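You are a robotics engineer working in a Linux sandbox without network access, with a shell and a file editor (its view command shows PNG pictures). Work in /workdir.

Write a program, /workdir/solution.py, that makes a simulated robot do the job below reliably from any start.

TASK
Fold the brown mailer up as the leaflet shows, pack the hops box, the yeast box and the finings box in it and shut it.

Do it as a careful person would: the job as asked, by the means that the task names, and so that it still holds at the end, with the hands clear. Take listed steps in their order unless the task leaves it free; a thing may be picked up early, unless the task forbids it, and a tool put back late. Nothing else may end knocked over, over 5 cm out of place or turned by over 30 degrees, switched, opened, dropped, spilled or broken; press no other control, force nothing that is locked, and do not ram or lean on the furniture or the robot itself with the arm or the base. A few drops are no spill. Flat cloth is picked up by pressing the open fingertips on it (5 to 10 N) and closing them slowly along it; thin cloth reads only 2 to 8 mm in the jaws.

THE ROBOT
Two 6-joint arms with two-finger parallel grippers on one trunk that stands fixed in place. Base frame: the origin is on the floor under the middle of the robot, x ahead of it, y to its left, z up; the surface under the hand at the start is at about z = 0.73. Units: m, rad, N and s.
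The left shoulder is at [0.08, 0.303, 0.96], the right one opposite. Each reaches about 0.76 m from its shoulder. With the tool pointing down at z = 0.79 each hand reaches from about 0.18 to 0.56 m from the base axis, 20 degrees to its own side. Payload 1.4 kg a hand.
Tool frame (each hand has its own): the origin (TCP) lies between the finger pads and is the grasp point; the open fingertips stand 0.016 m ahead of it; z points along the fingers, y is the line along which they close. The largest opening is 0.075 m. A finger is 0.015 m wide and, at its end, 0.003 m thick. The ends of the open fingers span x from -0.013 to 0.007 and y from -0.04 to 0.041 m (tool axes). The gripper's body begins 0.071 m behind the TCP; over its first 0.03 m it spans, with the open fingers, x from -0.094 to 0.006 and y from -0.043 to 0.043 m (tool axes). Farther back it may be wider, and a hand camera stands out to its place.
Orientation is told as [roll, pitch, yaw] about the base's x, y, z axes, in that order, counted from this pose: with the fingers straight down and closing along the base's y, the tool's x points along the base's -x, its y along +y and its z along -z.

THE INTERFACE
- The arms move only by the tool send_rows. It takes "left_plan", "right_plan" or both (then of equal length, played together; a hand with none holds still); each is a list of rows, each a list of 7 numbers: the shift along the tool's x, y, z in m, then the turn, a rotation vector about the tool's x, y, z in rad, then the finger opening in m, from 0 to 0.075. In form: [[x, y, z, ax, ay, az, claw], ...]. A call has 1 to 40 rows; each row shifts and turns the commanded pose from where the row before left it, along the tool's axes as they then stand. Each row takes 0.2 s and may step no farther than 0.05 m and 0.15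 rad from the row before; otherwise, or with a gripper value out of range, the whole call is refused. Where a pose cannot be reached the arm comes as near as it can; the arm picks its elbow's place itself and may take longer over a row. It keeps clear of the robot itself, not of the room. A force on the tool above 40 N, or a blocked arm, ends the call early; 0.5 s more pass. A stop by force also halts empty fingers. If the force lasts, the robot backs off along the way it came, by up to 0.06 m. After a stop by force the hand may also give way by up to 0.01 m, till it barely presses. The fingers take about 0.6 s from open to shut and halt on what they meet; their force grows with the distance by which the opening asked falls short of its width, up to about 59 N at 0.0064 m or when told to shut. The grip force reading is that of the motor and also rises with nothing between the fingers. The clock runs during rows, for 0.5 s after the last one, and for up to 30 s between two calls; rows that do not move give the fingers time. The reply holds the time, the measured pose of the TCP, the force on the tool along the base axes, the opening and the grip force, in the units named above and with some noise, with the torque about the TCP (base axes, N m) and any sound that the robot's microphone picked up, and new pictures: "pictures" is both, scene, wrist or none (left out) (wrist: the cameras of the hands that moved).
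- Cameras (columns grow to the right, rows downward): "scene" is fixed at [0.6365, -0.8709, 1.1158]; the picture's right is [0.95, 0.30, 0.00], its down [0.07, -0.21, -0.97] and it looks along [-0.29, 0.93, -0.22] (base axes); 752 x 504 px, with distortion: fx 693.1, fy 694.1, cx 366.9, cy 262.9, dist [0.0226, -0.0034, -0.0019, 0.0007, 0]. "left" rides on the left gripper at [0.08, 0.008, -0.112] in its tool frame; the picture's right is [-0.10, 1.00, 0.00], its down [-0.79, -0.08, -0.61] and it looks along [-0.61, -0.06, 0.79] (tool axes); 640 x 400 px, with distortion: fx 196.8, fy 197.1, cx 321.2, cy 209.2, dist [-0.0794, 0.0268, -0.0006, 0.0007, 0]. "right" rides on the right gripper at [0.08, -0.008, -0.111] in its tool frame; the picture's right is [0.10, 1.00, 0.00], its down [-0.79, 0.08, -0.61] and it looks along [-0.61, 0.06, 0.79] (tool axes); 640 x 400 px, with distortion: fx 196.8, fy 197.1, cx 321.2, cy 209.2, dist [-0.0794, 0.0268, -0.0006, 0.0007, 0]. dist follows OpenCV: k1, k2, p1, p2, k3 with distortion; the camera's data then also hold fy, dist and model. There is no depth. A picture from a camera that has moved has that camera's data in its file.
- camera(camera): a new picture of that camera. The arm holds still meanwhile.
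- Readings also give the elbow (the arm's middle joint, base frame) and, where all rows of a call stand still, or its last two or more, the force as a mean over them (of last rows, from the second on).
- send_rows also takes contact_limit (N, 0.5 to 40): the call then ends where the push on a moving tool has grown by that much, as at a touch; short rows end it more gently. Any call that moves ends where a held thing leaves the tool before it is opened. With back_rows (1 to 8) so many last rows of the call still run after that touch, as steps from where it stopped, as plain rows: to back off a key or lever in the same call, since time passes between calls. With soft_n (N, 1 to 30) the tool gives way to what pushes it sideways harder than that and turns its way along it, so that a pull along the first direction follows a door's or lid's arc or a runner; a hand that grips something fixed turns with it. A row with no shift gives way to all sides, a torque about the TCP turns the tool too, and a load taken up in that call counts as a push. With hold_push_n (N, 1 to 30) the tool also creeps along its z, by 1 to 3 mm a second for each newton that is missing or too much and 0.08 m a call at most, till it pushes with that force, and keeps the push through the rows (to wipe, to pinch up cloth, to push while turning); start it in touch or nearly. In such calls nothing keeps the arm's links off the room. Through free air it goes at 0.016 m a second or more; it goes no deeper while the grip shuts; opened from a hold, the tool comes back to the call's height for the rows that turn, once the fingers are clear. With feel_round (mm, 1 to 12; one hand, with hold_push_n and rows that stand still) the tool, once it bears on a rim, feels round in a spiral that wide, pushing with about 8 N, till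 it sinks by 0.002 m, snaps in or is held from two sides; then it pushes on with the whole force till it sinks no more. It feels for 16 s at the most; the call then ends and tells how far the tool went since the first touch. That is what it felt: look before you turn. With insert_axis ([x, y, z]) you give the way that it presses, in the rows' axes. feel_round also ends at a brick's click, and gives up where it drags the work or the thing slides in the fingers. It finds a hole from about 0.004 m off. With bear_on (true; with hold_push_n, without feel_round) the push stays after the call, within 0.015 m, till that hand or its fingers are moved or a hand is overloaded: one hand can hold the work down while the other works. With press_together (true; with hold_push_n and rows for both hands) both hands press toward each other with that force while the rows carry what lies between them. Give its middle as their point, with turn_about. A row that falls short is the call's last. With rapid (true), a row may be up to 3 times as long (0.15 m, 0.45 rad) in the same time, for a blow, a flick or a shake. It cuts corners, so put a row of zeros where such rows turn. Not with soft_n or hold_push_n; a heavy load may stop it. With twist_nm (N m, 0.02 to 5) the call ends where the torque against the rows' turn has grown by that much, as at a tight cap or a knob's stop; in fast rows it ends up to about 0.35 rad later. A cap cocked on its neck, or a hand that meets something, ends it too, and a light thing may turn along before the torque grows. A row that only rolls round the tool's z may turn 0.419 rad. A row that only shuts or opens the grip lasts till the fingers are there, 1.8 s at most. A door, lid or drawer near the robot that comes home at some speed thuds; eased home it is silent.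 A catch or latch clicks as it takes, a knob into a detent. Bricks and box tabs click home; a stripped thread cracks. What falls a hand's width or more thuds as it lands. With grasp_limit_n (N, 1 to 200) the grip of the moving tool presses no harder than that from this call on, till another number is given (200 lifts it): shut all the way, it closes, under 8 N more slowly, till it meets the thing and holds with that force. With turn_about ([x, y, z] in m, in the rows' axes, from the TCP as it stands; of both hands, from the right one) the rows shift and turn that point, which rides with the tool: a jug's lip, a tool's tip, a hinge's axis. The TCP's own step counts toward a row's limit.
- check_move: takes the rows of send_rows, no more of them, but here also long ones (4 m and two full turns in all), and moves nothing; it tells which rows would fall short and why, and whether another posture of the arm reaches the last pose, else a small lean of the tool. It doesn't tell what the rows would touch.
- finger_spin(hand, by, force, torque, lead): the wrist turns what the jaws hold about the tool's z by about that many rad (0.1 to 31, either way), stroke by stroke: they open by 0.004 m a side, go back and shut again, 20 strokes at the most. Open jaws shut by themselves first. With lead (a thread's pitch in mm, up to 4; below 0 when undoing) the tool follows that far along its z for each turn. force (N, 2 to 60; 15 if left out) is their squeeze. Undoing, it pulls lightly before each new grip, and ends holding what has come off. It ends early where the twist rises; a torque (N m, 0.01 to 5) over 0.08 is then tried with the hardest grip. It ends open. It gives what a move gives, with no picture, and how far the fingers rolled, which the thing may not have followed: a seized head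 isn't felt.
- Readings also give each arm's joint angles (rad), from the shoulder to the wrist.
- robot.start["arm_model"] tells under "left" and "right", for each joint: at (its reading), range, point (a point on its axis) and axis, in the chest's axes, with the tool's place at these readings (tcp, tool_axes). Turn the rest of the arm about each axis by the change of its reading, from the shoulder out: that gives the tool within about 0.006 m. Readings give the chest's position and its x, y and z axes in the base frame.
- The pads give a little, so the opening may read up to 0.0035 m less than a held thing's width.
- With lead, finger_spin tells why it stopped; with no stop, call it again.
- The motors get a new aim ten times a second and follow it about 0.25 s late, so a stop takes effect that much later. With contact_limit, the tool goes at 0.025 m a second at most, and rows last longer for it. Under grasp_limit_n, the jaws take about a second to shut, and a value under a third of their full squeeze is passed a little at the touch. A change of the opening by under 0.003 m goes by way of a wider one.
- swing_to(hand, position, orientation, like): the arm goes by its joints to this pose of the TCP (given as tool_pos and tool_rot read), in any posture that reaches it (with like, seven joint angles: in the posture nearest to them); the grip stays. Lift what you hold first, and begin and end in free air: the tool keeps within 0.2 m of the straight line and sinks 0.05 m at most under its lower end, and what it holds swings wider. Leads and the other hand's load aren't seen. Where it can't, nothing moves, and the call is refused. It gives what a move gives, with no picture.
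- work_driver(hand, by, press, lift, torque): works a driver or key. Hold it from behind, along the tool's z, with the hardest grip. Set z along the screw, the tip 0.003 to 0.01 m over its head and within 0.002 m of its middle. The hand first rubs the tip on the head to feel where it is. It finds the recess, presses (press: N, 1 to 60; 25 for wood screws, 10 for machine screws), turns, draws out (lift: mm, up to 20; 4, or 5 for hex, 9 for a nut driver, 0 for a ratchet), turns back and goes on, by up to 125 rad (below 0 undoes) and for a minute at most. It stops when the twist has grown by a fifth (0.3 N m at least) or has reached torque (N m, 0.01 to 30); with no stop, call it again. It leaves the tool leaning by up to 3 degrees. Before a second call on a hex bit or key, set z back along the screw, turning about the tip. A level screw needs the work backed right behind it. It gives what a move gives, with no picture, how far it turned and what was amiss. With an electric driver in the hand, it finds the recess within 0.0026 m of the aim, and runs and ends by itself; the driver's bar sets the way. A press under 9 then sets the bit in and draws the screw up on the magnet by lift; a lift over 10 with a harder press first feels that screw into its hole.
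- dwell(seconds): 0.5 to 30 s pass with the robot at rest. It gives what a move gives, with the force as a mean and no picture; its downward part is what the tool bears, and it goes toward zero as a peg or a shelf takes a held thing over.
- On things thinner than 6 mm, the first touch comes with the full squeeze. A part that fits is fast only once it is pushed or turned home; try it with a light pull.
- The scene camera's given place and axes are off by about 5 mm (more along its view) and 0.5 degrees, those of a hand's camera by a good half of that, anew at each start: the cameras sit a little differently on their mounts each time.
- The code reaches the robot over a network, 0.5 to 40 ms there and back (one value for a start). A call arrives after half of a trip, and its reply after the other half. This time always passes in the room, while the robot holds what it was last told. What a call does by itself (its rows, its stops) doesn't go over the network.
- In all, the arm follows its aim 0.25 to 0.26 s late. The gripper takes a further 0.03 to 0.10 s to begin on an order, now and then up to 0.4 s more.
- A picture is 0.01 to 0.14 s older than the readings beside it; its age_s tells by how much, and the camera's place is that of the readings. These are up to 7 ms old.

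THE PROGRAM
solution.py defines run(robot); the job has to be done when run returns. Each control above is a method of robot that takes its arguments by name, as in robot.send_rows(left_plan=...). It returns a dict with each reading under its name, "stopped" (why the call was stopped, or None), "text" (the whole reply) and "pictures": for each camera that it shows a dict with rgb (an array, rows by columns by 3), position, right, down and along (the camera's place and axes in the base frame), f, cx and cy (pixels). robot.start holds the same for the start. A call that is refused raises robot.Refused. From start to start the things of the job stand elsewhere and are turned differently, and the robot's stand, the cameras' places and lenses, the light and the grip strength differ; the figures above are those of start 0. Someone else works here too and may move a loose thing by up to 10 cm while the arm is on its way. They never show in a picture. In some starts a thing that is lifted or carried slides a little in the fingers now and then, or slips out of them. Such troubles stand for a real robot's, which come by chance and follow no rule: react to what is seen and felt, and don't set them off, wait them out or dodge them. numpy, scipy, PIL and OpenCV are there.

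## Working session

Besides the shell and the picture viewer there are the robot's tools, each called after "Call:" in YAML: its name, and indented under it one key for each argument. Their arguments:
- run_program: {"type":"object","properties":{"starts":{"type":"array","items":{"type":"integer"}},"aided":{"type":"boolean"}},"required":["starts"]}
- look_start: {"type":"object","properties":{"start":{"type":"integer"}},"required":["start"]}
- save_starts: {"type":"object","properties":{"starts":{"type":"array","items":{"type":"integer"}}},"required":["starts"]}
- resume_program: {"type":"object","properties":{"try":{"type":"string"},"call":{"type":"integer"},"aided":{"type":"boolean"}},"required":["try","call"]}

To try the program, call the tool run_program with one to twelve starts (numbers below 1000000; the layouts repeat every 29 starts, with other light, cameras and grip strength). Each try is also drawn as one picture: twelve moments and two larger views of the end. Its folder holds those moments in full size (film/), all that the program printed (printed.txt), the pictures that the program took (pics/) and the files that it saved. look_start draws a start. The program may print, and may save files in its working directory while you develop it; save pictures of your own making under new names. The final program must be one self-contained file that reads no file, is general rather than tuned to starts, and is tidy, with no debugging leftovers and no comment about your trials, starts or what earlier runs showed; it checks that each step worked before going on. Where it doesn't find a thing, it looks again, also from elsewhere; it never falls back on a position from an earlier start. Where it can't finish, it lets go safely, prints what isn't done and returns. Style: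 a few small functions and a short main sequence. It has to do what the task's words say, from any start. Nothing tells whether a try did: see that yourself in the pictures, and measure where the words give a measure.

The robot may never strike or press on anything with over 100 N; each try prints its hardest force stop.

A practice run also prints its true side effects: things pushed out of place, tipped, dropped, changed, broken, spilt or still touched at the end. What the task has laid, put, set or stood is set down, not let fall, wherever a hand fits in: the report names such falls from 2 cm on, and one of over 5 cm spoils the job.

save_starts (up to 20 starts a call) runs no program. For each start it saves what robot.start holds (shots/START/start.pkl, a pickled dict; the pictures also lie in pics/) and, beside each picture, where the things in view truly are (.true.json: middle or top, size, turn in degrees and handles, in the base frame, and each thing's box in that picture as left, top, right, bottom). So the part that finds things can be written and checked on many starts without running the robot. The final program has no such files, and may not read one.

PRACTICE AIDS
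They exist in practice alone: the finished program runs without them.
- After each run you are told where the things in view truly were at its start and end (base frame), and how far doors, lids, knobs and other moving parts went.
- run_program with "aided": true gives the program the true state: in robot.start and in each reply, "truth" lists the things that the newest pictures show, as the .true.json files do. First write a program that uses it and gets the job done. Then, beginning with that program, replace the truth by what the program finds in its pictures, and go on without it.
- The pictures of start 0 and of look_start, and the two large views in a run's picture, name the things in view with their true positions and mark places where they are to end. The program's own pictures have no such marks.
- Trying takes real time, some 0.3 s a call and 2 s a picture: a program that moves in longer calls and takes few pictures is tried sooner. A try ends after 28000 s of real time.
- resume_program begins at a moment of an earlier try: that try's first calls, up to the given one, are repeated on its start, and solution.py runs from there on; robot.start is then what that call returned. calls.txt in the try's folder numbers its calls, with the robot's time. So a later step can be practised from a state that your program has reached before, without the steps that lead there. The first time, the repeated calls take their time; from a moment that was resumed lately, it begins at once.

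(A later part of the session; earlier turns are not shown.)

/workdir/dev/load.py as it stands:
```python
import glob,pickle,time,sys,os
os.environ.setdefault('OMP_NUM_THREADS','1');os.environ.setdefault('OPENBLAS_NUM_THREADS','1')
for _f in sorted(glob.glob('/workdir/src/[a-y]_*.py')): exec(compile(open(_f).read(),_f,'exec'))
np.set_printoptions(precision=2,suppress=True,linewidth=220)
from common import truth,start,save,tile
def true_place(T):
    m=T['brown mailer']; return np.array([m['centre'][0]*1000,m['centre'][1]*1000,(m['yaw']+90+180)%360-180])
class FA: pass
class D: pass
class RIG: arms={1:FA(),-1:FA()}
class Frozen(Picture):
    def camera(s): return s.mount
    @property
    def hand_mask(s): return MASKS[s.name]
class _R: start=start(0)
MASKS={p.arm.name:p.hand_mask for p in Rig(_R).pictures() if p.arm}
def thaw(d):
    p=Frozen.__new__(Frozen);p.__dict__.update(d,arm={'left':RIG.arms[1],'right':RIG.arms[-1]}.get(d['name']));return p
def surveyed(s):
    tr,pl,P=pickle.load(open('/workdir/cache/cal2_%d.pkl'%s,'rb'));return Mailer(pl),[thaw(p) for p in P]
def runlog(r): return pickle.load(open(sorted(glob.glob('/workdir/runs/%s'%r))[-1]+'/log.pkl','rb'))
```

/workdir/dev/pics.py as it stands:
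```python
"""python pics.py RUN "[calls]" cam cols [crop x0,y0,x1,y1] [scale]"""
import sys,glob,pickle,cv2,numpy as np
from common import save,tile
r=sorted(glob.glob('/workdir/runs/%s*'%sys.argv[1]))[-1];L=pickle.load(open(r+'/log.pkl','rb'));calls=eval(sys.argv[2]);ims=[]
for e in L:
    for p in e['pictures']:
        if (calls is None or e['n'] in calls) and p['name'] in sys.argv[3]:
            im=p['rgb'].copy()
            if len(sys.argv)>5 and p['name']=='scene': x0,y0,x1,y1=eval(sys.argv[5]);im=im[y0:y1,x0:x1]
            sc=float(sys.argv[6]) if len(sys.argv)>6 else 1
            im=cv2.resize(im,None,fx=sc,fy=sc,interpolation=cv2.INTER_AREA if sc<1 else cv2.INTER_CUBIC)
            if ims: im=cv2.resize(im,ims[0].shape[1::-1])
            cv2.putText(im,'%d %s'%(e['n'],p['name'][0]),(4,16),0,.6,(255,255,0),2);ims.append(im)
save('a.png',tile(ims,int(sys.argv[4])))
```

Call:
run_program:
  starts: [0,7,10,12,13,14]
  aided: true

```text
start 0: the program ran to its end; ended at 231 s after 83 calls; force stops 0; side effects: none; picture: runs/074_start0/film.png
truly, at the start (base frame, m): brown mailer middle [0.25, 0.151, 0.731], turned -47.0 degrees; hops box middle [0.127, 0.484, 0.738], turned -101.0 degrees; brown mailer inside top [0.253, 0.154, 0.733], turned -47.0 degrees; yeast box middle [0.581, 0.18, 0.738], turned -151.0 degrees; finings box middle [0.608, 0.26, 0.738], turned 143.0 degrees; brown mailer right front ear middle [0.265, -0.003, 0.731], turned to -0.0 degrees (shut 90.0, open 0.0); brown mailer right outer wall middle [0.341, 0.054, 0.731], turned to 0.0 degrees (shut 90.0, open 0.0); brown mailer right wall top middle [0.367, 0.027, 0.731], turned to 0.0 degrees (shut 90.0, open 0.0); brown mailer front wall middle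 [0.181, 0.085, 0.731], turned to 0.0 degrees (shut 90.0, open 0.0); brown mailer right inner wall middle [0.393, -0.001, 0.731], turned to 0.0 degrees (shut 90.0, open 0.0); brown mailer left lid wing middle [0.312, 0.364, 0.731], turned to 0.0 degrees (shut 90.0, open 0.0); brown mailer right back ear middle [0.403, 0.127, 0.731], turned to 0.0 degrees (shut 90.0, open 0.0); brown mailer left back ear middle [0.235, 0.305, 0.731], turned to 0.0 degrees (shut 90.0, open 0.0); brown mailer lid middle [0.389, 0.281, 0.731], turned to -0.0 degrees (shut 90.0, open 0.0); brown mailer back wall middle [0.32, 0.217, 0.731], turned to -0.0 degrees (shut 90.0, open 0.0); brown mailer tuck flap middle [0.455, 0.344, 0.731], turned to -0.0 degrees (shut 90.0, open 0.0)
truly, at the end (base frame, m): brown mailer middle [0.277, 0.072, 0.732], turned -79.0 degrees; hops box middle [0.365, 0.447, 0.738], turned -154.0 degrees; brown mailer inside top [0.281, 0.073, 0.733], turned -79.0 degrees; yeast box middle [0.468, 0.402, 0.738], turned -149.0 degrees; finings box middle [0.532, 0.34, 0.738], turned -164.0 degrees; brown mailer left inner wall middle [0.236, 0.276, 0.732], turned to 0.0 degrees (shut 90.0, open 0.0); brown mailer left wall top middle [0.243, 0.24, 0.732], turned to 0.0 degrees (shut 90.0, open 0.0); brown mailer right inner wall middle [0.318, -0.132, 0.732], turned to -0.0 degrees (shut 90.0, open 0.0); brown mailer right wall top middle [0.31, -0.095, 0.732], turned to 0.5 degrees (shut 90.0, open 0.0); brown mailer left outer wall middle [0.251, 0.203, 0.732], turned to 0.0 degrees (shut 90.0, open 0.0); brown mailer right front ear middle [0.208, -0.066, 0.732], turned to 0.1 degrees (shut 90.0, open 0.0); brown mailer right outer wall middle [0.303, -0.058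, 0.731], turned to -0.0 degrees (shut 90.0, open 0.0); brown mailer left back ear middle [0.345, 0.211, 0.732], turned to 0.0 degrees (shut 90.0, open 0.0); brown mailer left front ear middle [0.16, 0.174, 0.732], turned to 0.1 degrees (shut 90.0, open 0.0); brown mailer right back ear middle [0.394, -0.029, 0.732], turned to 0.1 degrees (shut 90.0, open 0.0); brown mailer left lid wing middle [0.442, 0.221, 0.732], turned to 0.1 degrees (shut 90.0, open 0.0)
truly, parts that move: brown mailer right front ear turns from 90 (shut) to 0 (open) degrees: -0 at the start, -0 to 0.1 on the way, 0.1 at the end; brown mailer right outer wall turns from 90 (shut) to 0 (open) degrees: 0 at the start, -1.1 to 0 on the way, -0 at the end; brown mailer right wall top turns from 90 (shut) to 0 (open) degrees: 0 at the start, 0 to 0.6 on the way, 0.5 at the end; brown mailer front wall turns from 90 (shut) to 0 (open) degrees: 0 at the start, 0 to 0 on the way, 0 at the end; brown mailer right inner wall turns from 90 (shut) to 0 (open) degrees: 0 at the start, 0 to 0 on the way, -0 at the end; brown mailer left lid wing turns from 90 (shut) to 0 (open) degrees: 0 at the start, 0 to 0.1 on the way, 0.1 at the end; brown mailer right back ear turns from 90 (shut) to 0 (open) degrees: 0 at the start, 0 to 0.1 on the way, 0.1 at the end; brown mailer left back ear turns from 90 (shut) to 0 (open) degrees: 0 at the start, 0 to 0.1 on the way, 0 at the end
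Stopped because the blank does not slide into reach. Not done: folding the mailer, packing the hops box, packing the finings box, packing the yeast box, shutting it.

start 7: the program ran to its end; ended at 767 s after 235 calls; force stops 0; side effects: none; picture: runs/074_start7/film.png
truly, at the start (base frame, m): brown mailer middle [0.271, 0.078, 0.731], turned -107.0 degrees; hops box middle [0.536, 0.238, 0.738], turned 110.0 degrees; brown mailer inside top [0.275, 0.077, 0.733], turned -107.0 degrees; yeast box middle [0.359, -0.182, 0.738], turned 131.0 degrees; finings box middle [0.529, -0.187, 0.738], turned 133.0 degrees; brown mailer left outer wall middle [0.309, 0.205, 0.731], turned to 0.0 degrees (shut 90.0, open 0.0); brown mailer left wall top middle [0.32, 0.242, 0.731], turned to 0.0 degrees (shut 90.0, open 0.0); brown mailer left back ear middle [0.397, 0.168, 0.731], turned to 0.0 degrees (shut 90.0, open 0.0); brown mailer left inner wall middle [0.331, 0.277, 0.731], turned to 0.0 degrees (shut 90.0, open 0.0); folded green t-shirt middle [0.357, -0.445, 0.759], turned -89.0 degrees; folded green t-shirt middle [0.353, -0.443, 0.739], turned -91.0 degrees; brown mailer left front ear middle [0.216, 0.223, 0.731], turned to -0.0 degrees (shut 90.0, open 0.0); brown mailer back wall middle [0.363, 0.05, 0.731], turned to -0.0 degrees (shut 90.0, open 0.0); brown mailer left lid wing middle [0.486, 0.131, 0.731], turned to 0.0 degrees (shut 90.0, open 0.0); brown mailer front wall middle [0.179, 0.106, 0.731], turned to 0.0 degrees (shut 90.0, open 0.0); brown mailer lid middle [0.453, 0.023, 0.731], turned to -0.0 degrees (shut 90.0, open 0.0)
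truly, at the end (base frame, m): brown mailer left wall top middle [0.384, 0.133, 0.801], turned to 79.6 degrees (shut 90.0, open 0.0); brown mailer right wall top middle [0.405, -0.057, 0.801], turned to 79.7 degrees (shut 90.0, open 0.0); brown mailer left front ear middle [0.348, 0.129, 0.767], turned to 89.5 degrees (shut 90.0, open 0.0); brown mailer right front ear middle [0.368, -0.06, 0.767], turned to 89.5 degrees (shut 90.0, open 0.0); brown mailer left outer wall middle [0.384, 0.136, 0.766], turned to 89.7 degrees (shut 90.0, open 0.0); brown mailer left inner wall middle [0.385, 0.129, 0.768], turned to 99.7 degrees (shut 90.0, open 0.0); brown mailer right outer wall middle [0.405, -0.06, 0.766], turned to 89.7 degrees (shut 90.0, open 0.0); brown mailer right inner wall middle [0.404, -0.053, 0.768], turned to 99.6 degrees (shut 90.0, open 0.0); brown mailer lid middle [0.395, 0.038, 0.798], turned to 91.1 degrees (shut 90.0, open 0.0); brown mailer front wall middle [0.331, 0.031, 0.766], turned to 85.8 degrees (shut 90.0, open 0.0); brown mailer tuck flap middle [0.336, 0.032, 0.765], turned to 88.5 degrees (shut 90.0, open 0.0); brown mailer back wall middle [0.455, 0.044, 0.766], turned to 91.1 degrees (shut 90.0, open 0.0); folded green t-shirt middle [0.358, -0.446, 0.759], turned -89.0 degrees; folded green t-shirt middle [0.353, -0.443, 0.739], turned -91.0 degrees; leaflet middle [0.701, 0.094, 0.863], turned -90.0 degrees
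truly, parts that move: brown mailer left outer wall turns from 90 (shut) to 0 (open) degrees: 0 at the start, -0.1 to 90.3 on the way, 89.7 at the end; brown mailer left wall top turns from 90 (shut) to 0 (open) degrees: 0 at the start, 0 to 97.7 on the way, 79.6 at the end; brown mailer left back ear turns from 90 (shut) to 0 (open) degrees: 0 at the start, -5.8 to 153 on the way, 89.6 at the end; brown mailer left inner wall turns from 90 (shut) to 0 (open) degrees: 0 at the start, -0.1 to 112.3 on the way, 99.7 at the end; brown mailer left front ear turns from 90 (shut) to 0 (open) degrees: -0 at the start, -14 to 160.2 on the way, 89.5 at the end; brown mailer back wall turns from 90 (shut) to 0 (open) degrees: -0 at the start, -0 to 99.2 on the way, 91.1 at the end; brown mailer left lid wing turns from 90 (shut) to 0 (open) degrees: 0 at the start, -15.7 to 90.4 on the way, 89.1 at the end; brown mailer front wall turns from 90 (shut) to 0 (open) degrees: 0 at the start, 0 to 143 on the way, 85.8 at the end
The mailer is folded, packed and shut.

start 10: the program ran to its end; ended at 707 s after 214 calls; force stops 0; side effects: none; picture: runs/074_start10/film.png
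truly, at the start (base frame, m): brown mailer middle [0.286, -0.019, 0.731], turned -84.0 degrees; hops box middle [0.386, 0.268, 0.738], turned -63.0 degrees; brown mailer inside top [0.29, -0.019, 0.733], turned -84.0 degrees; yeast box middle [0.475, -0.24, 0.738], turned -142.0 degrees; finings box middle [0.56, -0.261, 0.738], turned -74.0 degrees; brown mailer left back ear middle [0.367, 0.113, 0.731], turned to 0.0 degrees (shut 90.0, open 0.0); brown mailer left outer wall middle [0.272, 0.113, 0.731], turned to 0.0 degrees (shut 90.0, open 0.0); brown mailer left wall top middle [0.267, 0.151, 0.731], turned to 0.0 degrees (shut 90.0, open 0.0); brown mailer back wall middle [0.382, -0.008, 0.731], turned to -0.0 degrees (shut 90.0, open 0.0); brown mailer right wall top middle [0.305, -0.189, 0.731], turned to 0.0 degrees (shut 90.0, open 0.0); brown mailer right inner wall middle [0.309, -0.226, 0.731], turned to 0.0 degrees (shut 90.0, open 0.0); brown mailer left inner wall middle [0.263, 0.188, 0.731], turned to 0.0 degrees (shut 90.0, open 0.0); brown mailer right outer wall middle [0.301, -0.151, 0.731], turned to 0.0 degrees (shut 90.0, open 0.0); brown mailer right back ear middle [0.394, -0.13, 0.731], turned to 0.0 degrees (shut 90.0, open 0.0); brown mailer left lid wing middle [0.463, 0.114, 0.731], turned to 0.0 degrees (shut 90.0, open 0.0); brown mailer left front ear middle [0.179, 0.092, 0.731], turned to -0.0 degrees (shut 90.0, open 0.0)
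truly, at the end (base frame, m): brown mailer left wall top middle [0.393, 0.093, 0.801], turned to 79.8 degrees (shut 90.0, open 0.0); brown mailer right wall top middle [0.41, -0.097, 0.801], turned to 80.4 degrees (shut 90.0, open 0.0); brown mailer left front ear middle [0.357, 0.09, 0.766], turned to 89.5 degrees (shut 90.0, open 0.0); brown mailer right front ear middle [0.375, -0.1, 0.766], turned to 89.5 degrees (shut 90.0, open 0.0); brown mailer left outer wall middle [0.392, 0.096, 0.766], turned to 89.7 degrees (shut 90.0, open 0.0); brown mailer left inner wall middle [0.393, 0.089, 0.768], turned to 99.5 degrees (shut 90.0, open 0.0); brown mailer right outer wall middle [0.411, -0.1, 0.766], turned to 89.7 degrees (shut 90.0, open 0.0); brown mailer right inner wall middle [0.41, -0.093, 0.768], turned to 98.9 degrees (shut 90.0, open 0.0); brown mailer lid middle [0.402, -0.002, 0.798], turned to 91.1 degrees (shut 90.0, open 0.0); brown mailer front wall middle [0.338, -0.008, 0.766], turned to 86.8 degrees (shut 90.0, open 0.0); brown mailer tuck flap middle [0.343, -0.007, 0.765], turned to 88.5 degrees (shut 90.0, open 0.0); brown mailer back wall middle [0.462, 0.004, 0.766], turned to 91.1 degrees (shut 90.0, open 0.0); folded green t-shirt middle [0.357, -0.545, 0.759], turned -89.0 degrees; folded green t-shirt middle [0.353, -0.543, 0.739], turned -91.0 degrees; leaflet middle [0.713, -0.005, 0.863], turned -90.0 degrees
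truly, parts that move: brown mailer left back ear turns from 90 (shut) to 0 (open) degrees: 0 at the start, -4.7 to 157.3 on the way, 89.6 at the end; brown mailer left outer wall turns from 90 (shut) to 0 (open) degrees: 0 at the start, 0 to 90.3 on the way, 89.7 at the end; brown mailer left wall top turns from 90 (shut) to 0 (open) degrees: 0 at the start, 0 to 98.4 on the way, 79.8 at the end; brown mailer back wall turns from 90 (shut) to 0 (open) degrees: -0 at the start, -0 to 91.8 on the way, 91.1 at the end; brown mailer right wall top turns from 90 (shut) to 0 (open) degrees: 0 at the start, -0.5 to 99.2 on the way, 80.4 at the end; brown mailer right inner wall turns from 90 (shut) to 0 (open) degrees: 0 at the start, 0 to 111.4 on the way, 98.9 at the end; brown mailer left inner wall turns from 90 (shut) to 0 (open) degrees: 0 at the start, 0 to 111.7 on the way, 99.5 at the end; brown mailer right outer wall turns from 90 (shut) to 0 (open) degrees: 0 at the start, -0.1 to 90.4 on the way, 89.7 at the end
The mailer is folded, packed and shut.

start 12: the program ran to its end; ended at 715 s after 232 calls; force stops 0; side effects: yeast box was dropped, not set down; finings box was dropped, not set down; yeast box was let fall 5 cm into its place; finings box was let fall 9 cm into its place; picture: runs/074_start12/film.png
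truly, at the start (base frame, m): brown mailer middle [0.265, -0.025, 0.731], turned -107.0 degrees; hops box middle [0.497, 0.172, 0.738], turned -174.0 degrees; brown mailer inside top [0.269, -0.026, 0.733], turned -107.0 degrees; yeast box middle [0.539, -0.261, 0.738], turned 59.0 degrees; finings box middle [0.267, -0.353, 0.738], turned -37.0 degrees; brown mailer front wall middle [0.173, 0.003, 0.731], turned to 0.0 degrees (shut 90.0, open 0.0); brown mailer left outer wall middle [0.303, 0.102, 0.731], turned to 0.0 degrees (shut 90.0, open 0.0); brown mailer back wall middle [0.357, -0.053, 0.731], turned to -0.0 degrees (shut 90.0, open 0.0); brown mailer left front ear middle [0.21, 0.12, 0.731], turned to -0.0 degrees (shut 90.0, open 0.0); brown mailer left back ear middle [0.391, 0.065, 0.731], turned to 0.0 degrees (shut 90.0, open 0.0); brown mailer left wall top middle [0.314, 0.139, 0.731], turned to 0.0 degrees (shut 90.0, open 0.0); brown mailer right back ear middle [0.32, -0.17, 0.731], turned to 0.0 degrees (shut 90.0, open 0.0); brown mailer right lid wing middle [0.415, -0.188, 0.731], turned to 0.0 degrees (shut 90.0, open 0.0); brown mailer right outer wall middle [0.226, -0.152, 0.731], turned to 0.0 degrees (shut 90.0, open 0.0); brown mailer right front ear middle [0.139, -0.115, 0.731], turned to -0.0 degrees (shut 90.0, open 0.0); brown mailer left inner wall middle [0.325, 0.174, 0.731], turned to 0.0 degrees (shut 90.0, open 0.0)
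truly, at the end (base frame, m): brown mailer middle [0.375, 0.108, 0.731], turned -101.0 degrees; hops box middle [0.375, 0.157, 0.741], turned 171.0 degrees; brown mailer inside top [0.379, 0.108, 0.733], turned -101.0 degrees; yeast box middle [0.335, 0.084, 0.755], turned 52.0 degrees; finings box middle [0.376, 0.063, 0.741], turned 163.0 degrees; brown mailer left lid wing middle [0.469, 0.205, 0.859], turned to -1.4 degrees (shut 90.0, open 0.0); brown mailer tuck flap middle [0.467, 0.091, 0.947], turned to 1.0 degrees (shut 90.0, open 0.0); brown mailer lid middle [0.447, 0.095, 0.859], turned to -14.3 degrees (shut 90.0, open 0.0); brown mailer left wall top middle [0.393, 0.202, 0.801], turned to 79.5 degrees (shut 90.0, open 0.0); brown mailer left back ear middle [0.425, 0.196, 0.764], turned to 89.6 degrees (shut 90.0, open 0.0); brown mailer left outer wall middle [0.393, 0.205, 0.766], turned to 89.7 degrees (shut 90.0, open 0.0); brown mailer left inner wall middle [0.392, 0.198, 0.768], turned to 99.8 degrees (shut 90.0, open 0.0); brown mailer back wall middle [0.434, 0.097, 0.766], turned to 91.1 degrees (shut 90.0, open 0.0); brown mailer right lid wing middle [0.426, -0.016, 0.859], turned to 0.3 degrees (shut 90.0, open 0.0); brown mailer front wall middle [0.314, 0.12, 0.766], turned to 88.9 degrees (shut 90.0, open 0.0); leaflet middle [0.702, -0.049, 0.863], turned -87.0 degrees
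truly, parts that move: brown mailer front wall turns from 90 (shut) to 0 (open) degrees: 0 at the start, 0 to 148.5 on the way, 88.9 at the end; brown mailer left outer wall turns from 90 (shut) to 0 (open) degrees: 0 at the start, 0 to 90.4 on the way, 89.7 at the end; brown mailer back wall turns from 90 (shut) to 0 (open) degrees: -0 at the start, -0 to 95.1 on the way, 91.1 at the end; brown mailer left front ear turns from 90 (shut) to 0 (open) degrees: -0 at the start, -28.5 to 158.7 on the way, 89.6 at the end; brown mailer left back ear turns from 90 (shut) to 0 (open) degrees: 0 at the start, -6.2 to 154.5 on the way, 89.6 at the end; brown mailer left wall top turns from 90 (shut) to 0 (open) degrees: 0 at the start, 0 to 98.9 on the way, 79.5 at the end; brown mailer right back ear turns from 90 (shut) to 0 (open) degrees: 0 at the start, -6.2 to 154.6 on the way, 89.6 at the end; brown mailer right lid wing turns from 90 (shut) to 0 (open) degrees: 0 at the start, -0.1 to 0.6 on the way, 0.3 at the end
Stopped because the yeast box is not to be seen. Not done: packing the yeast box, shutting it.

start 13: the program ran to its end; ended at 637 s after 192 calls; force stops 0; side effects: none; picture: runs/074_start13/film.png
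truly, at the start (base frame, m): brown mailer middle [0.347, 0.104, 0.731], turned -77.0 degrees; hops box middle [0.53, 0.355, 0.738], turned 111.0 degrees; brown mailer inside top [0.351, 0.105, 0.733], turned -77.0 degrees; yeast box middle [0.409, -0.23, 0.738], turned 51.0 degrees; finings box middle [0.592, -0.108, 0.738], turned 67.0 degrees; brown mailer left outer wall middle [0.318, 0.234, 0.731], turned to 0.0 degrees (shut 90.0, open 0.0); brown mailer left back ear middle [0.413, 0.244, 0.731], turned to 0.0 degrees (shut 90.0, open 0.0); brown mailer left wall top middle [0.31, 0.271, 0.731], turned to 0.0 degrees (shut 90.0, open 0.0); brown mailer back wall middle [0.441, 0.125, 0.731], turned to -0.0 degrees (shut 90.0, open 0.0); brown mailer left front ear middle [0.228, 0.203, 0.731], turned to -0.0 degrees (shut 90.0, open 0.0); brown mailer left inner wall middle [0.302, 0.307, 0.731], turned to 0.0 degrees (shut 90.0, open 0.0); brown mailer front wall middle [0.254, 0.083, 0.731], turned to 0.0 degrees (shut 90.0, open 0.0); brown mailer right front ear middle [0.282, -0.036, 0.731], turned to -0.0 degrees (shut 90.0, open 0.0); brown mailer left lid wing middle [0.509, 0.256, 0.731], turned to 0.0 degrees (shut 90.0, open 0.0); brown mailer lid middle [0.533, 0.146, 0.731], turned to -0.0 degrees (shut 90.0, open 0.0); brown mailer right outer wall middle [0.377, -0.026, 0.731], turned to 0.0 degrees (shut 90.0, open 0.0)
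truly, at the end (base frame, m): brown mailer middle [0.36, -0.001, 0.731], turned -90.0 degrees; hops box middle [0.53, 0.355, 0.738], turned 111.0 degrees; brown mailer inside top [0.364, -0.001, 0.733], turned -90.0 degrees; yeast box middle [0.534, -0.231, 0.738], turned 9.0 degrees; finings box middle [0.649, -0.219, 0.738], turned 11.0 degrees; brown mailer left wall top middle [0.36, 0.094, 0.801], turned to 79.7 degrees (shut 90.0, open 0.0); brown mailer left lid wing middle [0.433, 0.112, 0.86], turned to -0.4 degrees (shut 90.0, open 0.0); brown mailer right lid wing middle [0.432, -0.114, 0.86], turned to 0.5 degrees (shut 90.0, open 0.0); brown mailer right wall top middle [0.36, -0.096, 0.801], turned to 80.3 degrees (shut 90.0, open 0.0); brown mailer left outer wall middle [0.36, 0.098, 0.766], turned to 89.7 degrees (shut 90.0, open 0.0); brown mailer left inner wall middle [0.36, 0.091, 0.768], turned to 99.7 degrees (shut 90.0, open 0.0); brown mailer right outer wall middle [0.36, -0.099, 0.766], turned to 89.7 degrees (shut 90.0, open 0.0); brown mailer right inner wall middle [0.36, -0.092, 0.768], turned to 99.0 degrees (shut 90.0, open 0.0); brown mailer left back ear middle [0.394, 0.094, 0.764], turned to 89.6 degrees (shut 90.0, open 0.0); brown mailer tuck flap middle [0.449, -0.001, 0.949], turned to 1.2 degrees (shut 90.0, open 0.0); brown mailer lid middle [0.432, -0.001, 0.859], turned to -11.2 degrees (shut 90.0, open 0.0)
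truly, parts that move: brown mailer left outer wall turns from 90 (shut) to 0 (open) degrees: 0 at the start, 0 to 90.4 on the way, 89.7 at the end; brown mailer left back ear turns from 90 (shut) to 0 (open) degrees: 0 at the start, -4.8 to 159.6 on the way, 89.6 at the end; brown mailer left wall top turns from 90 (shut) to 0 (open) degrees: 0 at the start, 0 to 98.8 on the way, 79.7 at the end; brown mailer back wall turns from 90 (shut) to 0 (open) degrees: -0 at the start, -0 to 94 on the way, 90.5 at the end; brown mailer left front ear turns from 90 (shut) to 0 (open) degrees: -0 at the start, -35.7 to 160.4 on the way, 89.9 at the end; brown mailer left inner wall turns from 90 (shut) to 0 (open) degrees: 0 at the start, -0.1 to 111.6 on the way, 99.7 at the end; brown mailer front wall turns from 90 (shut) to 0 (open) degrees: 0 at the start, 0 to 150.2 on the way, 89.9 at the end; brown mailer right front ear turns from 90 (shut) to 0 (open) degrees: -0 at the start, -35.7 to 158.8 on the way, 89.8 at the end
Stopped because a side wall does not lock. Not done: folding the mailer, packing the hops box, packing the finings box, packing the yeast box, shutting it.

start 14: the program ran to its end; ended at 689 s after 202 calls; force stops 0; side effects: none; picture: runs/074_start14/film.png
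truly, at the start (base frame, m): brown mailer middle [0.316, -0.143, 0.731], turned -107.0 degrees; hops box middle [0.542, 0.056, 0.738], turned 16.0 degrees; brown mailer inside top [0.32, -0.144, 0.733], turned -107.0 degrees; yeast box middle [0.487, -0.42, 0.738], turned 142.0 degrees; finings box middle [0.612, -0.379, 0.738], turned -79.0 degrees; brown mailer left front ear middle [0.262, 0.002, 0.731], turned to -0.0 degrees (shut 90.0, open 0.0); brown mailer left outer wall middle [0.356, -0.016, 0.731], turned to 0.0 degrees (shut 90.0, open 0.0); brown mailer front wall middle [0.225, -0.114, 0.731], turned to 0.0 degrees (shut 90.0, open 0.0); brown mailer left wall top middle [0.367, 0.02, 0.731], turned to 0.0 degrees (shut 90.0, open 0.0); brown mailer left inner wall middle [0.378, 0.056, 0.731], turned to 0.0 degrees (shut 90.0, open 0.0); brown mailer right outer wall middle [0.277, -0.27, 0.731], turned to 0.0 degrees (shut 90.0, open 0.0); brown mailer right wall top middle [0.266, -0.306, 0.731], turned to 0.0 degrees (shut 90.0, open 0.0); brown mailer left back ear middle [0.443, -0.054, 0.731], turned to 0.0 degrees (shut 90.0, open 0.0); brown mailer right inner wall middle [0.255, -0.342, 0.731], turned to 0.0 degrees (shut 90.0, open 0.0); brown mailer right back ear middle [0.371, -0.288, 0.731], turned to 0.0 degrees (shut 90.0, open 0.0); brown mailer right front ear middle [0.19, -0.232, 0.731], turned to -0.0 degrees (shut 90.0, open 0.0)
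truly, at the end (base frame, m): brown mailer left wall top middle [0.394, 0.071, 0.801], turned to 80.0 degrees (shut 90.0, open 0.0); brown mailer right wall top middle [0.418, -0.118, 0.801], turned to 80.0 degrees (shut 90.0, open 0.0); brown mailer left outer wall middle [0.394, 0.074, 0.766], turned to 89.7 degrees (shut 90.0, open 0.0); brown mailer left inner wall middle [0.395, 0.067, 0.768], turned to 99.3 degrees (shut 90.0, open 0.0); brown mailer right outer wall middle [0.418, -0.121, 0.766], turned to 89.7 degrees (shut 90.0, open 0.0); brown mailer right inner wall middle [0.417, -0.114, 0.768], turned to 99.3 degrees (shut 90.0, open 0.0); brown mailer lid middle [0.406, -0.023, 0.798], turned to 91.1 degrees (shut 90.0, open 0.0); brown mailer front wall middle [0.345, -0.031, 0.766], turned to 89.2 degrees (shut 90.0, open 0.0)
truly, parts that move: brown mailer left front ear turns from 90 (shut) to 0 (open) degrees: -0 at the start, -44.7 to 160 on the way, 89.7 at the end; brown mailer left outer wall turns from 90 (shut) to 0 (open) degrees: 0 at the start, -0.1 to 90.4 on the way, 89.7 at the end; brown mailer front wall turns from 90 (shut) to 0 (open) degrees: 0 at the start, 0 to 152.5 on the way, 89.2 at the end; brown mailer left wall top turns from 90 (shut) to 0 (open) degrees: 0 at the start, 0 to 99 on the way, 80 at the end; brown mailer left inner wall turns from 90 (shut) to 0 (open) degrees: 0 at the start, 0 to 111.7 on the way, 99.3 at the end; brown mailer right outer wall turns from 90 (shut) to 0 (open) degrees: 0 at the start, 0 to 90.4 on the way, 89.7 at the end; brown mailer right wall top turns from 90 (shut) to 0 (open) degrees: 0 at the start, -0.6 to 99.1 on the way, 80 at the end; brown mailer left back ear turns from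 90 (shut) to 0 (open) degrees: 0 at the start, -3.5 to 157.3 on the way, 89.6 at the end
The mailer is folded, packed and shut.
```

```bash
cd /workdir; cat nt; W=170 ./nt 074_start12 | tail -42; echo; W=170 ./nt 074_start13 | tail -45
```

```text
#!/bin/bash
cat /workdir/runs/$1/notes.txt | sed 's/ [rl] e\[[^]]*\] w2 F[0-9]* g[0-9]*//; s/; the commanded pose is now the measured one//; s/(the readings are from after the stop)//; s/  */ /g' | cut -c1-${W:-150}
148 look t491 0.76 [362 4 2] err [ 0 0 -1] BA 86 LI -6(+9) FR 88 ro 89 rt 138(+58) ri 41(-59)
149 hops [618 219 -8] err [ 1 0 -1] [620 220 5 -8 0 -30 72]
154 set l e[-2 2 2] w46 F9 g26 m [0 0 1] FR=89 BA=91 LI=-14 li=100 rt=80
157 look t521 0.75 [361 7 1] err [0 1 0] BA 86 LI -6(+8) FR 89
158 hops [354 56 1] err [ 0 -2 -1] [361 7 1]
160 finings [ 270 -357 142] err [-2 -1 0] [ 271 -357 5 -54 0 -25 75]
162 # right hand out of reach, row 1 (row 1: the arm would meet the robot's body; short by 0.006 m and 0.017 rad)
163 # right hand out of reach, row 1 (row 1: the arm would meet the robot's body; short by 0.006 m and 0.017 rad)
164 # right hand out of reach, row 1 (row 1: the arm would meet the robot's body; short by 0.022 m and 0.14 rad)
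164 interrupted put_in
167 # right hand out of reach, row 9 (row 9: the arm would meet the robot's body; short by 0.008 m and 0.105 rad)
169 look t547 0.77 [360 7 1] BA 86 LI -6 FR 88
170 finings None err None [360 7 1]
175 finings [ 270 -357 142] err [-2 -1 0] [ 272 -356 5 -54 0 -25 75]
177 # right hand out of reach, row 1 (row 1: the arm would meet the robot's body; short by 0.006 m and 0.0 rad)
178 # right hand out of reach, row 1 (row 1: the arm would meet the robot's body; short by 0.005 m and 0.017 rad)
180 finings [ 271 -358 142] err [-1 -1 0] [ 270 -357 5 -54 0 -25 75]
182 # right hand out of reach, row 2 (row 2: the arm would meet the robot's body; short by 0.004 m and 0.0 rad)
183 # right hand out of reach, row 1 (row 1: the arm would meet the robot's body; short by 0.004 m and 0.017 rad)
185 finings [ 271 -357 142] err [-1 -1 0] [ 271 -358 5 -54 0 -25 75]
188 # right hand out of reach, row 1 (row 1: the arm would meet the robot's body; short by 0.004 m and 0.0 rad)
189 # right hand out of reach, row 1 (row 1: the arm would meet the robot's body; short by 0.019 m and 0.122 rad)
190 # right hand out of reach, row 8 (row 8: the arm would meet the robot's body; short by 0.003 m and 0.017 rad)
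191 set r e[ 4 -6 -1] w38 F7 g21 m [ 24 91 -13] FR=89 BA=91 LI=-14 lt=80 li=100 rt=80 ri=99
195 look t610 0.80 [383 104 -12] BA 87 LI -8 FR 89
196 finings None err None [383 104 -12]
201 finings [358 -57 6] err [ 0 -2 1] [359 -56 5 6 0 -25 62]
205 # right hand out of reach, row 19 (row 19: the arm would meet the other arm; short by 0.024 m and 0.017 rad)
206 # right hand out of reach, row 1 (row 1: the arm would meet the other arm; short by 0.008 m and 0.017 rad)
206 set r e[0 0 0] w38 F11 g22 m [0 0 0] FR=89 BA=91 LI=-14 lt=80 li=100 rt=80 ri=99
207 # right hand out of reach, row 1 (row 1: the arm would meet the other arm; short by 0.015 m and 0.017 rad)
208 # right hand out of reach, row 1 (row 1: the arm would meet the other arm; short by 0.021 m and 0.017 rad)
210 look t654 0.79 [384 104 -12] BA 87 LI -7 FR 89
211 finings [386 59 -14] err [2 0 3] [384 104 -12]
213 yeast [ 543 -267 58] err [-2 -1 0] [ 544 -266 5 56 0 -25 68]
217 # right hand out of reach, row 21 (row 21: the arm would meet the other arm; short by 0.014 m and 0.017 rad) / the right forearm leant on something, up to 4 N
218 # right hand out of reach, row 1 (row 1: the arm would meet the other arm; short by 0.008 m and 0.017 rad)
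218 set r e[0 0 0] w43 F11 g25 m [0 0 0] FR=89 BA=91 LI=-14 lt=80 li=100 rt=80 ri=99
219 # right hand out of reach, row 1 (row 1: the arm would meet the other arm; short by 0.017 m and 0.017 rad) / the right forearm leant on something, up to 5 N
220 # the right forearm leant on something, up to 8 N
222 look t689 0.79 [383 104 -12] BA 87 LI -7 FR 89
223 yeast None err None [383 104 -12]

102 look t343 0.81 [369 -15 0] err [ 0 -1 0] BA 63 LI -9 FR 82 rbe 89 rfe 91
107 ear l e[ 1 -2 1] w0 F6 g43 r e[-2 -1 -1] w66 F13 g0 m [0 1 0] FR=84 BA=67 LI=-13 lbe=160
111 ear r e[-2 -1 -1] w66 F12 g0 m [0 1 0] FR=83 BA=67 lfe=160
114 look t399 0.78 [369 -16 0] err [ 0 -2 1] BA 67 LI -10 FR 81 lbe 95 lfe 93
117 lid held m [ 0 10 0] FR=82 BA=90 LI=-10
118 look t413 0.75 [367 9 0] err [ 1 -1 0] BA 89 LI -7(+3) FR 82
124 look t430 0.76 [372 8 0] err [ 1 -2 0] BA 91 LI -8(+3) FR 82 lo 28
127 stood l e[ 1 -1 -2] w0 F4 g44 m [-1 2 0] FR=90 BA=92 LI=-11 lo=27
128 upright m [-1 2 0] FR=90 BA=92 LI=-11 lo=27
130 raised l e[-1 0 0] w62 F6 g0 m [-1 2 0] FR=90 BA=92 LI=-10 lt=66 li=20
131 rolled l e[2 2 1] w30 F5 g1 m [-1 2 0] FR=90 BA=91 LI=-10 lt=99 li=59
132 squeezed l e[-4 2 -4] w8 F9 g42 m [-9 1 0] tilt 2 FR=90 BA=91 LI=-9 lt=68 li=112
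134 # heard: click, click
134 stroked l e[-1 2 3] w10 F23 g17 m [-9 1 0] FR=90 BA=90 LI=-11 lt=80 li=100
135 released l e[ 7 -4 2] w30 F2 g0 m [-9 1 -1] FR=90 BA=90 LI=-11 lt=80 li=100
137 look t468 0.79 [366 8 0] err [0 0 0] BA 87 LI -8 FR 90 lo 94(+5) lt 101(+21) li 81(-19)
140 lid held m [3 3 0] FR=90 BA=90 LI=-10 lt=80 li=100
141 look t483 0.75 [368 3 0] err [1 0 0] BA 89 LI -7(+3) FR 91
147 look t500 0.77 [368 1 0] err [0 0 0] BA 90 LI -8 FR 88 ro 28
148 upright m [0 0 0] BA=91 LI=-10 lt=80 li=100
150 raised r e[0 1 1] w62 F4 g0 m [0 0 0] FR=90 BA=91 LI=-10 rt=71 ri=13
151 rolled r e[2 0 1] w32 F6 g0 m [0 1 0] FR=90 BA=91 LI=-10 lt=80 rt=99 ri=58
152 squeezed r e[-3 -2 -3] w8 F4 g37 m [-7 0 0] tilt 1 FR=90 BA=91 LI=-10 rt=69 ri=111
154 # heard: click, click
154 stroked r e[ 0 -3 6] w10 F27 g21 m [-6 -1 0] FR=90 BA=91 LI=-11 rt=80 ri=101
155 released r e[7 2 3] w30 F3 g0 m [-6 -1 0] BA=91 LI=-12 lt=80 rt=80 ri=100
157 look t530 0.77 [364 3 0] err [ 1 -2 1] BA 87 LI -6(+7) FR 90 ro 89 rt 172(+92) ri 3(-97)
160 lid held m [1 3 1] FR=90 BA=91 LI=-9 lt=80 li=100 rt=80
161 look t545 0.76 [365 2 1] err [-1 -1 0] BA 88(-3) LI -5(+4) FR 89
163 squeezed r e[ 0 -2 -1] w9 F5 g37 m [ 0 0 -1] tilt 1 FR=90 BA=91 LI=-8 lt=80 li=100 rt=80 ri=101
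165 stroked r e[ 0 -4 7] w10 F30 g22 m [ 0 0 -1] FR=90 BA=90 LI=-8 lt=80 li=100 rt=80 ri=100
166 released r e[8 3 2] w30 F2 g0 m [ 0 0 -1] FR=90 BA=90 LI=-9 lt=80 li=100 rt=80 ri=99
168 look t563 0.78 [365 1 1] err [ 0 -1 1] BA 87 LI -5(+6) FR 89 ro 88 rt 173(+93) ri 3(-96)
171 lid held m [0 1 1] FR=90 BA=90 LI=-8 lt=80 li=100 rt=80
172 look t578 0.75 [365 0 1] err [ 0 -1 1] BA 88(-3) LI -3(+4) FR 89
174 squeezed r e[ 0 -1 -1] w9 F2 g36 m [-2 0 -1] tilt 1 FR=90 BA=90 LI=-7 lt=80 li=100 rt=80 ri=100
176 stroked r e[ 3 -2 5] w10 F18 g12 m [-2 0 -1] FR=90 BA=90 LI=-7 lt=80 li=100 rt=80 ri=100
177 released r e[7 2 3] w30 F3 g0 m [-2 0 -1] FR=90 BA=90 LI=-7 lt=80 li=100 rt=80 ri=100
179 look t596 0.76 [363 -1 0] err [ 0 -2 0] BA 87 LI -6(+6) FR 88 ro 89 rt 173(+93) ri 2(-97)
182 lid held m [-1 0 0] tilt 1 FR=90 BA=90 LI=-8 lt=80 li=100 rt=80
183 look t610 0.73 [364 0 1] err [1 0 1] BA 86(-5) LI -1(+7) FR 91
185 squeezed r e[ 0 -2 -1] w9 F2 g37 m [-2 0 -1] tilt 1 FR=90 BA=90 LI=-7 lt=80 li=100 rt=80 ri=100
187 stroked r e[ 2 -2 7] w10 F18 g13 m [-1 0 -1] FR=90 BA=90 LI=-8 lt=80 li=100 rt=80 ri=100
188 released r e[8 2 3] w30 F3 g0 m [-2 0 -1] FR=90 BA=90 LI=-8 lt=80 li=100 rt=80 ri=99
190 look t629 0.75 [363 -1 0] err [ 0 -1 0] BA 87 LI -6(+6) FR 90 ro 88 rt 174(+93) ri 2(-97)
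```

```bash
cd /workdir/dev; cat lg.py; python lg.py 074_start12 160 170 -1; python lg.py 074_start12 185 193 -1;  python lg.py 074_start12 216 221 -1; grep -n "out of reach" ../runs/074_start12/notes.txt | head -8 | cut -c1-250; grep -n "def guard" -A32 sim.py
```

```text
"""python lg.py RUN a b side : tips and stops in the mailer's axes"""
from load import *
L=runlog(sys.argv[1]);a,b,s=map(int,sys.argv[2:5]);np.set_printoptions(precision=0)
for e in L:
    if a<=e['n']<=b:
        M=np.linalg.inv(on_table(*e['place']));T=M@e['tips'][s]
        print(e['n'],'t%.1f'%e['t'],'tip',T[:3,3],Rotation.from_matrix(T[:3,:3]@FINGERS_DOWN).as_euler('ZXY',degrees=True),'w%.0f'%e['opening'][s],'stop',carry(M,e['stops'][s][:3]),e['stops'][s][3:],'F',np.array(e['force'][s]))
160 t534.4 tip [ -99. -360.   51.] [-55.  -0. -25.] w75 stop [-100. -360.   50.] [-54.   0. -25.  75.   0.   0.   0.] F [ 4. -1. -2.]
161 t535.2 tip [-104. -361.   46.] [-56.  -1. -25.] w75 stop [-100. -361.   45.] [-54.   0. -25.  75.   0.   0.   0.] F [-1. -0.  3.]
162 t535.9 tip [-102. -362.   45.] [-56.  -0. -25.] w75 stop [-100. -361.    5.] [-54.   0. -25.   0.   0.   0.   0.] F [-1.  2.  3.]
163 t538.0 tip [-101. -362.   44.] [-56.  -0. -25.] w35 stop [   9. -363.   50.] [  0.   0. -25.   0.   0.   0.   0.] F [-0.  0. -2.]
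164 t538.7 tip [-101. -362.   44.] [-56.  -0. -25.] w23 stop [ -7. -53.  30.] [  1. -11. -25.   0.   0.   0.   0.] F [ 2.  1. -1.]
165 t541.0 tip [-102. -362.   44.] [-56.  -0. -25.] w0 stop [-101. -362.   44.] [-54.  -0. -25.   0.   0.   0.   0.] F [ 4.  1. -2.]
166 t543.3 tip [-123. -322.  144.] [-55.   1. -26.] w30 stop [-128. -323.  144.] [-54.  -0. -25.  30.   0.   0.   0.] F [ 0. -1. -3.]
167 t545.7 tip [-106. -271.  164.] [-14.   0. -30.] w75 stop [ -76. -197.  190.] [ 50.   0. -35.  75.   0.   0.   0.] F [ 1. -0. -0.]
168 t546.6 tip [-106. -271.  164.] [-14.   0. -30.] w75 stop [-106. -271.  164.] [-12.   0. -30.  75.   0.   0.   0.] F [-1. -1.  0.]
169 t547.7 tip [ -76. -200.  188.] [ 45.   1. -34.] w75 stop [ -76. -197.  190.] [ 50.   0. -35.  75.   0.   0.   0.] F [-4. -1. -2.]
170 t552.4 tip [-13.  13. 141.] [90.  0.  0.] w75 stop [-12.  15. 140.] [91.  0.  0. 75.  0.  0.  0.] F [-4. -6. -0.]
185 t591.7 tip [ -97. -364.   51.] [-56.   0. -26.] w75 stop [-100. -361.   50.] [-54.   0. -25.  75.   0.   0.   0.] F [ 4. -0. -2.]
186 t592.5 tip [-100. -362.   45.] [-56.  -0. -26.] w75 stop [-100. -361.   45.] [-54.   0. -25.  75.   0.   0.   0.] F [-1.  0.  3.]
187 t595.8 tip [ -97. -364.    6.] [-56.   0. -26.] w39 stop [-100. -361.    5.] [-54.   0. -25.   0.   0.   0.   0.] F [-3.  0.  2.]
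188 t596.6 tip [ -96. -364.   21.] [-56.   1. -27.] w39 stop [   9. -364.   50.] [  0.   0. -25.   0.   0.   0.   0.] F [-0. -1. -4.]
189 t597.4 tip [ -98. -364.   21.] [-56.   0. -26.] w39 stop [ -7. -54.  30.] [  1. -11. -27.   0.   0.   0.   0.] F [ 1. -0. -5.]
190 t599.5 tip [ -85. -321.   19.] [-49.  -1. -26.] w39 stop [ -30. -136.   14.] [-13.  -8. -27.   0.   0.   0.   0.] F [-0. -2. -0.]
191 t603.8 tip [   9. -155.   10.] [ 11. -12. -27.] w38 stop [   4. -150.   12.] [  1. -11. -27.   0.   0.   0.   0.] F [-3. -5.  4.]
192 t606.0 tip [   8. -152.   26.] [ 12. -12. -27.] w43 stop [   2. -148.   30.] [  1. -11. -27.  43.   0.   0.   0.] F [ 1.  1. -4.]
193 t606.9 tip [  -1. -136.   90.] [ 12. -11. -28.] w38 stop [  -7. -137.   95.] [  1. -11. -27.  38.   0.   0.   0.] F [ 1.  0. -2.]
216 t676.6 tip [ 225. -331.   48.] [ 13.  -0. -25.] w43 stop [ 227. -331.   50.] [  0.   0. -25.   0.   0.   0.   0.] F [ 5. -0. -4.]
217 t681.4 tip [-26.   3.  97.] [ -1.   0. -26.] w43 stop [-7. -4. 26.] [-12.  -1. -25.   0.   0.   0.   0.] F [-6. -8.  1.]
218 t682.1 tip [-26.   3.  97.] [ -1.   0. -25.] w43 stop [-6. -5.  8.] [-12.  -1. -25.   0.   0.   0.   0.] F [-6. -9.  1.]
219 t683.3 tip [-25.   3.  95.] [ -0.   0. -26.] w49 stop [-7. -4. 26.] [-12.  -1. -25.  49.   0.   0.   0.] F [-0.  4.  3.]
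220 t684.6 tip [-13. -10.  92.] [ -0.  -2. -25.] w44 stop [-13.  -3.  95.] [-12.  -1. -25.  44.   0.   0.   0.] F [1. 0. 1.]
221 t688.3 tip [ -21. -237.  191.] [ 61.  -0. -34.] w75 stop [ -24. -233.  190.] [ 50.   0. -35.  75.   0.   0.   0.] F [4. 2. 0.]
65:162   # right hand out of reach, row 1 (row 1: the arm would meet the robot's body; short by 0.006 m and 0.017 rad)
66:163   # right hand out of reach, row 1 (row 1: the arm would meet the robot's body; short by 0.006 m and 0.017 rad)
67:164   # right hand out of reach, row 1 (row 1: the arm would meet the robot's body; short by 0.022 m and 0.14 rad)
69:167   # right hand out of reach, row 9 (row 9: the arm would meet the robot's body; short by 0.008 m and 0.105 rad)
73:177   # right hand out of reach, row 1 (row 1: the arm would meet the robot's body; short by 0.006 m and 0.0 rad)
74:178   # right hand out of reach, row 1 (row 1: the arm would meet the robot's body; short by 0.005 m and 0.017 rad)
76:182   # right hand out of reach, row 2 (row 2: the arm would meet the robot's body; short by 0.004 m and 0.0 rad)
77:183   # right hand out of reach, row 1 (row 1: the arm would meet the robot's body; short by 0.004 m and 0.017 rad)
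42:def guard(F):
43-    P={s:carry(F[s],GB*(1,s,1)) for s in SIDES};o={}
44-    for s in SIDES: dx=P[s][:,0]-150;dz=P[s][:,2]-133;o['beam'+'LR'[s<0]]=np.where((dx>0)&(dz>0),np.hypot(dx,dz),np.maximum(dx,dz)).min()
45-    o['arms']=np.linalg.norm(P[1][:,None]-P[-1],axis=-1).min()-15
46-    return o
47-class Fake:
48-    class Refused(Exception): pass
49-    def __init__(s,place):
50-        s.m=m=build(place);s.d=d=mujoco.MjData(m);s.keys=[k for k in PANELS if k!='base'];s.cj=np.array([m.joint(nm(k)).id for k in s.keys]);s.cq=m.jnt_qposadr[s.cj]
51-        L={'front':190,'back':190,'lid':174,'tuck':166,'front ear':65,'back ear':65,'outer':123,'top':118,'inner':116,'wing':109}
52-        s.M=np.array([L[k if isinstance(k,str) else k[0]] for k in s.keys])*OPT['M']/1000;s.peak=np.zeros(len(s.cj));s.ref=s.peak.copy();s.creep=s.peak.copy()
53-        s.k={};s.aq={};s.fq={};s.cmd={};s.w={1:75,-1:75};s.lim={1:59,-1:59};s.tq={};rng=np.random.default_rng(int(OPT['seed']));s.off={}
54-        for h in SIDES:
55-            a=s.k[h]=Arm.__new__(Arm);a.side=h;a.foot=frame((60,300*h,230));n='LR'[h<0];s.off[h]=frame(rng.normal(size=3)*OPT['err']*(1,1,.4)+np.array(OPT.get('off',(0,0,0)))*(h>0))
56-            s.aq[h]=[m.joint(n+str(i)).qposadr[0] for i in range(6)];s.fq[h]=[m.joint(n+'f%d'%g) for g in (1,-1)]
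57-            s.cmd[h]=hand_frame([340,260*h,180,0,0,0]);s.tq[h]=d.qpos[s.aq[h]]=m.qpos_spring[s.aq[h]]=s.ik(h,s.cmd[h])
58-            for j in s.fq[h]: d.qpos[j.qposadr[0]]=.0375
59-        s.touch={};s.worst={};s.film=[];s.latched=set();s.sound='';s.steps(.1);s.start=s.reply()
60-    def preset(s,folds,peaks={}):
61-        for k,a in folds.items():
62-            i=s.keys.index(k);s.d.qpos[s.cq[i]]=np.radians(min(a,90) if k in ('front','back') and ('front ear',1) in folds else a);s.ref[i]=np.radians(a);s.peak[i]=np.radians(peaks.get(k,min(175,a/.55+12)))
63-        s.steps(.5)
64-    def erect(s,lid=-11,tuck=0,wing=0):
65-        fo=dict(front=84,back=88,lid=lid,tuck=tuck)
66-        for h in SIDES: fo.update({(k,h):90 for k in ('front ear','back ear','outer','top','inner')});fo['wing',h]=wing
67-        s.latched={1,-1};s.preset(fo,dict(lid=30,tuck=0)|{('wing',h):40*(h>0) for h in SIDES})
68-    def ik(s,h,T): return s.k[h].inverse(np.linalg.inv(s.k[h].foot)@s.off[h]@T)
69-    def steps(s,T,goal=None):
70-        m,d=s.m,s.d;n=int(round(T/.01));q0=dict(s.tq)
71-        for i in range(n):
72-            for h in SIDES:
73-                if goal and h in goal: s.tq[h]=q0[h]+(goal[h]-q0[h])*(i+1)/n
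74-                m.qpos_spring[s.aq[h]]=s.tq[h];w=sum(d.qpos[j.qposadr[0]] for j in s.fq[h])*1000
```

```bash
cd /workdir/dev; python pics.py 074_start12 "[160,191,218]" scene 3 "(0,0,752,504)" 0.85 && echo ok; W=170 ../nt 074_start12 | head -22;  W=170 ../nt 074_start0 | tail -32
```

```text
ok
16 calibrated 26 0.57 1.55
16 lane 285 0
16 park hops [506 166 5] [620 220 -8] 0.0
17 hops [507 169 5] err [1 2 0] [506 166 5 5 0 -30 72]
22 set l e[-2 -1 2] w46 F2 g26 m [0 0 0] 
25 look t81 0.72 [272 -28 -17] err [-1 0 0] 
28 dragged l e[-2 0 -1] w0 F5 g42 r e[-2 -5 0] w0 F8 g42 m [ 8 38 19] 
30 look t92 0.81 [292 7 1] err [1 2 0] 
34 lifted l e[-4 -2 -3] w60 F11 g3 r e[-5 -3 -3] w0 F28 g41 m [ 0 -1 0] lw=40
36 look t108 0.77 [292 6 1] err [2 0 0] lw 12
41 under l e[-1 2 0] w50 F3 g1 r e[-4 -2 0] w65 F26 g0 m [-1 0 0] lw=26
42 pinched r e[-3 -1 0] w65 F24 g0 m [-1 0 0] BA=48 LI=14 lw=16
46 over r e[-3 -1 -1] w65 F23 g0 m [-4 0 1] LI=-32 lw=-15
50 look t157 0.74 [295 6 0] err [0 0 0] BA 76 LI -10
53 lid held m [-4 -2 1] BA=89 LI=-9
55 look t174 0.83 [400 -3 0] err [ 1 -1 0] BA 74 LI -8
57 tipped l e[-2 0 4] w0 F5 g39 m [2 1 0] tilt 15 BA=65 LI=-14
58 # stopped in row 10 (right hand): the held thing left the tool
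59 pinched r e[7 3 8] w3 F5 g15 m [ 2 -1 -2] tilt 10 FR=37 BA=62 LI=-15
61 bent r e[11 6 -2] w3 F4 g14 m [24 4 0] tilt 9 FR=95 BA=62 LI=-15
66 look t205 0.81 [345 -3 0] BA 64 LI -12 FR 54
69 lid held m [ 5 -12 1] BA=93 LI=-11
16 calibrated 16 0.71 1.5
21 lane 305 80
21 park hops [129 486 80] [365 450 26] 0.11031201285322823
22 hops [128 488 79] err [-1 2 0] [129 486 5 80 0 10 72]
27 set l e[0 1 0] w47 F3 g21 m [0 0 0] 
29 park finings [614 263 144] [535 350 6] 17.0155029296875
30 finings [611 264 142] err [ 0 0 -1] [614 263 5 -36 0 -25 62]
35 set l e[-1 2 3] w37 F10 g23 m [0 0 0] 
37 park yeast [586 181 29] [470 415 16] 17.0155029296875
38 yeast [584 185 29] err [ 0 1 -1] [586 181 5 29 0 -25 68]
43 set l e[0 3 1] w44 F5 g23 m [0 0 0] 
46 look t142 0.62 [255 153 43] err [ 2 -1 0] 
49 dragged l e[ 4 -6 0] w0 F8 g45 r e[9 1 0] w0 F9 g43 m [-29 -68 -31] tilt 1 BA=-3
51 look t157 0.68 [281 81 12] err [ 0 -3 -1] 
54 dragged l e[13 -5 1] w0 F5 g45 r e[5 6 0] w0 F8 g46 m [-2 -4 1] 
56 look t170 0.69 [282 74 12] err [ 2 -2 0] 
59 dragged l e[13 -3 1] w0 F4 g42 r e[ 8 3 -1] w0 F10 g46 m [-2 3 0] 
61 look t182 0.68 [282 73 12] err [ 2 -3 0] 
64 dragged l e[12 -5 1] w0 F5 g42 r e[ 7 2 -1] w0 F9 g45 m [0 3 0] 
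66 look t193 0.68 [283 73 12] err [ 2 -3 -1] 
69 dragged l e[13 -3 1] w0 F5 g41 r e[ 6 2 -1] w0 F8 g45 m [-1 3 1] 
71 look t205 0.70 [282 73 12] err [ 2 -2 1] 
74 dragged l e[14 -3 1] w0 F5 g46 r e[6 2 0] w0 F10 g46 m [-1 3 -1] 
76 look t216 0.69 [282 73 12] err [ 1 -3 0] 
79 dragged l e[13 -3 1] w0 F5 g45 r e[ 5 2 -1] w0 F8 g44 m [0 3 0] 
81 look t228 0.69 [282 73 12] err [ 1 -2 0] 
```

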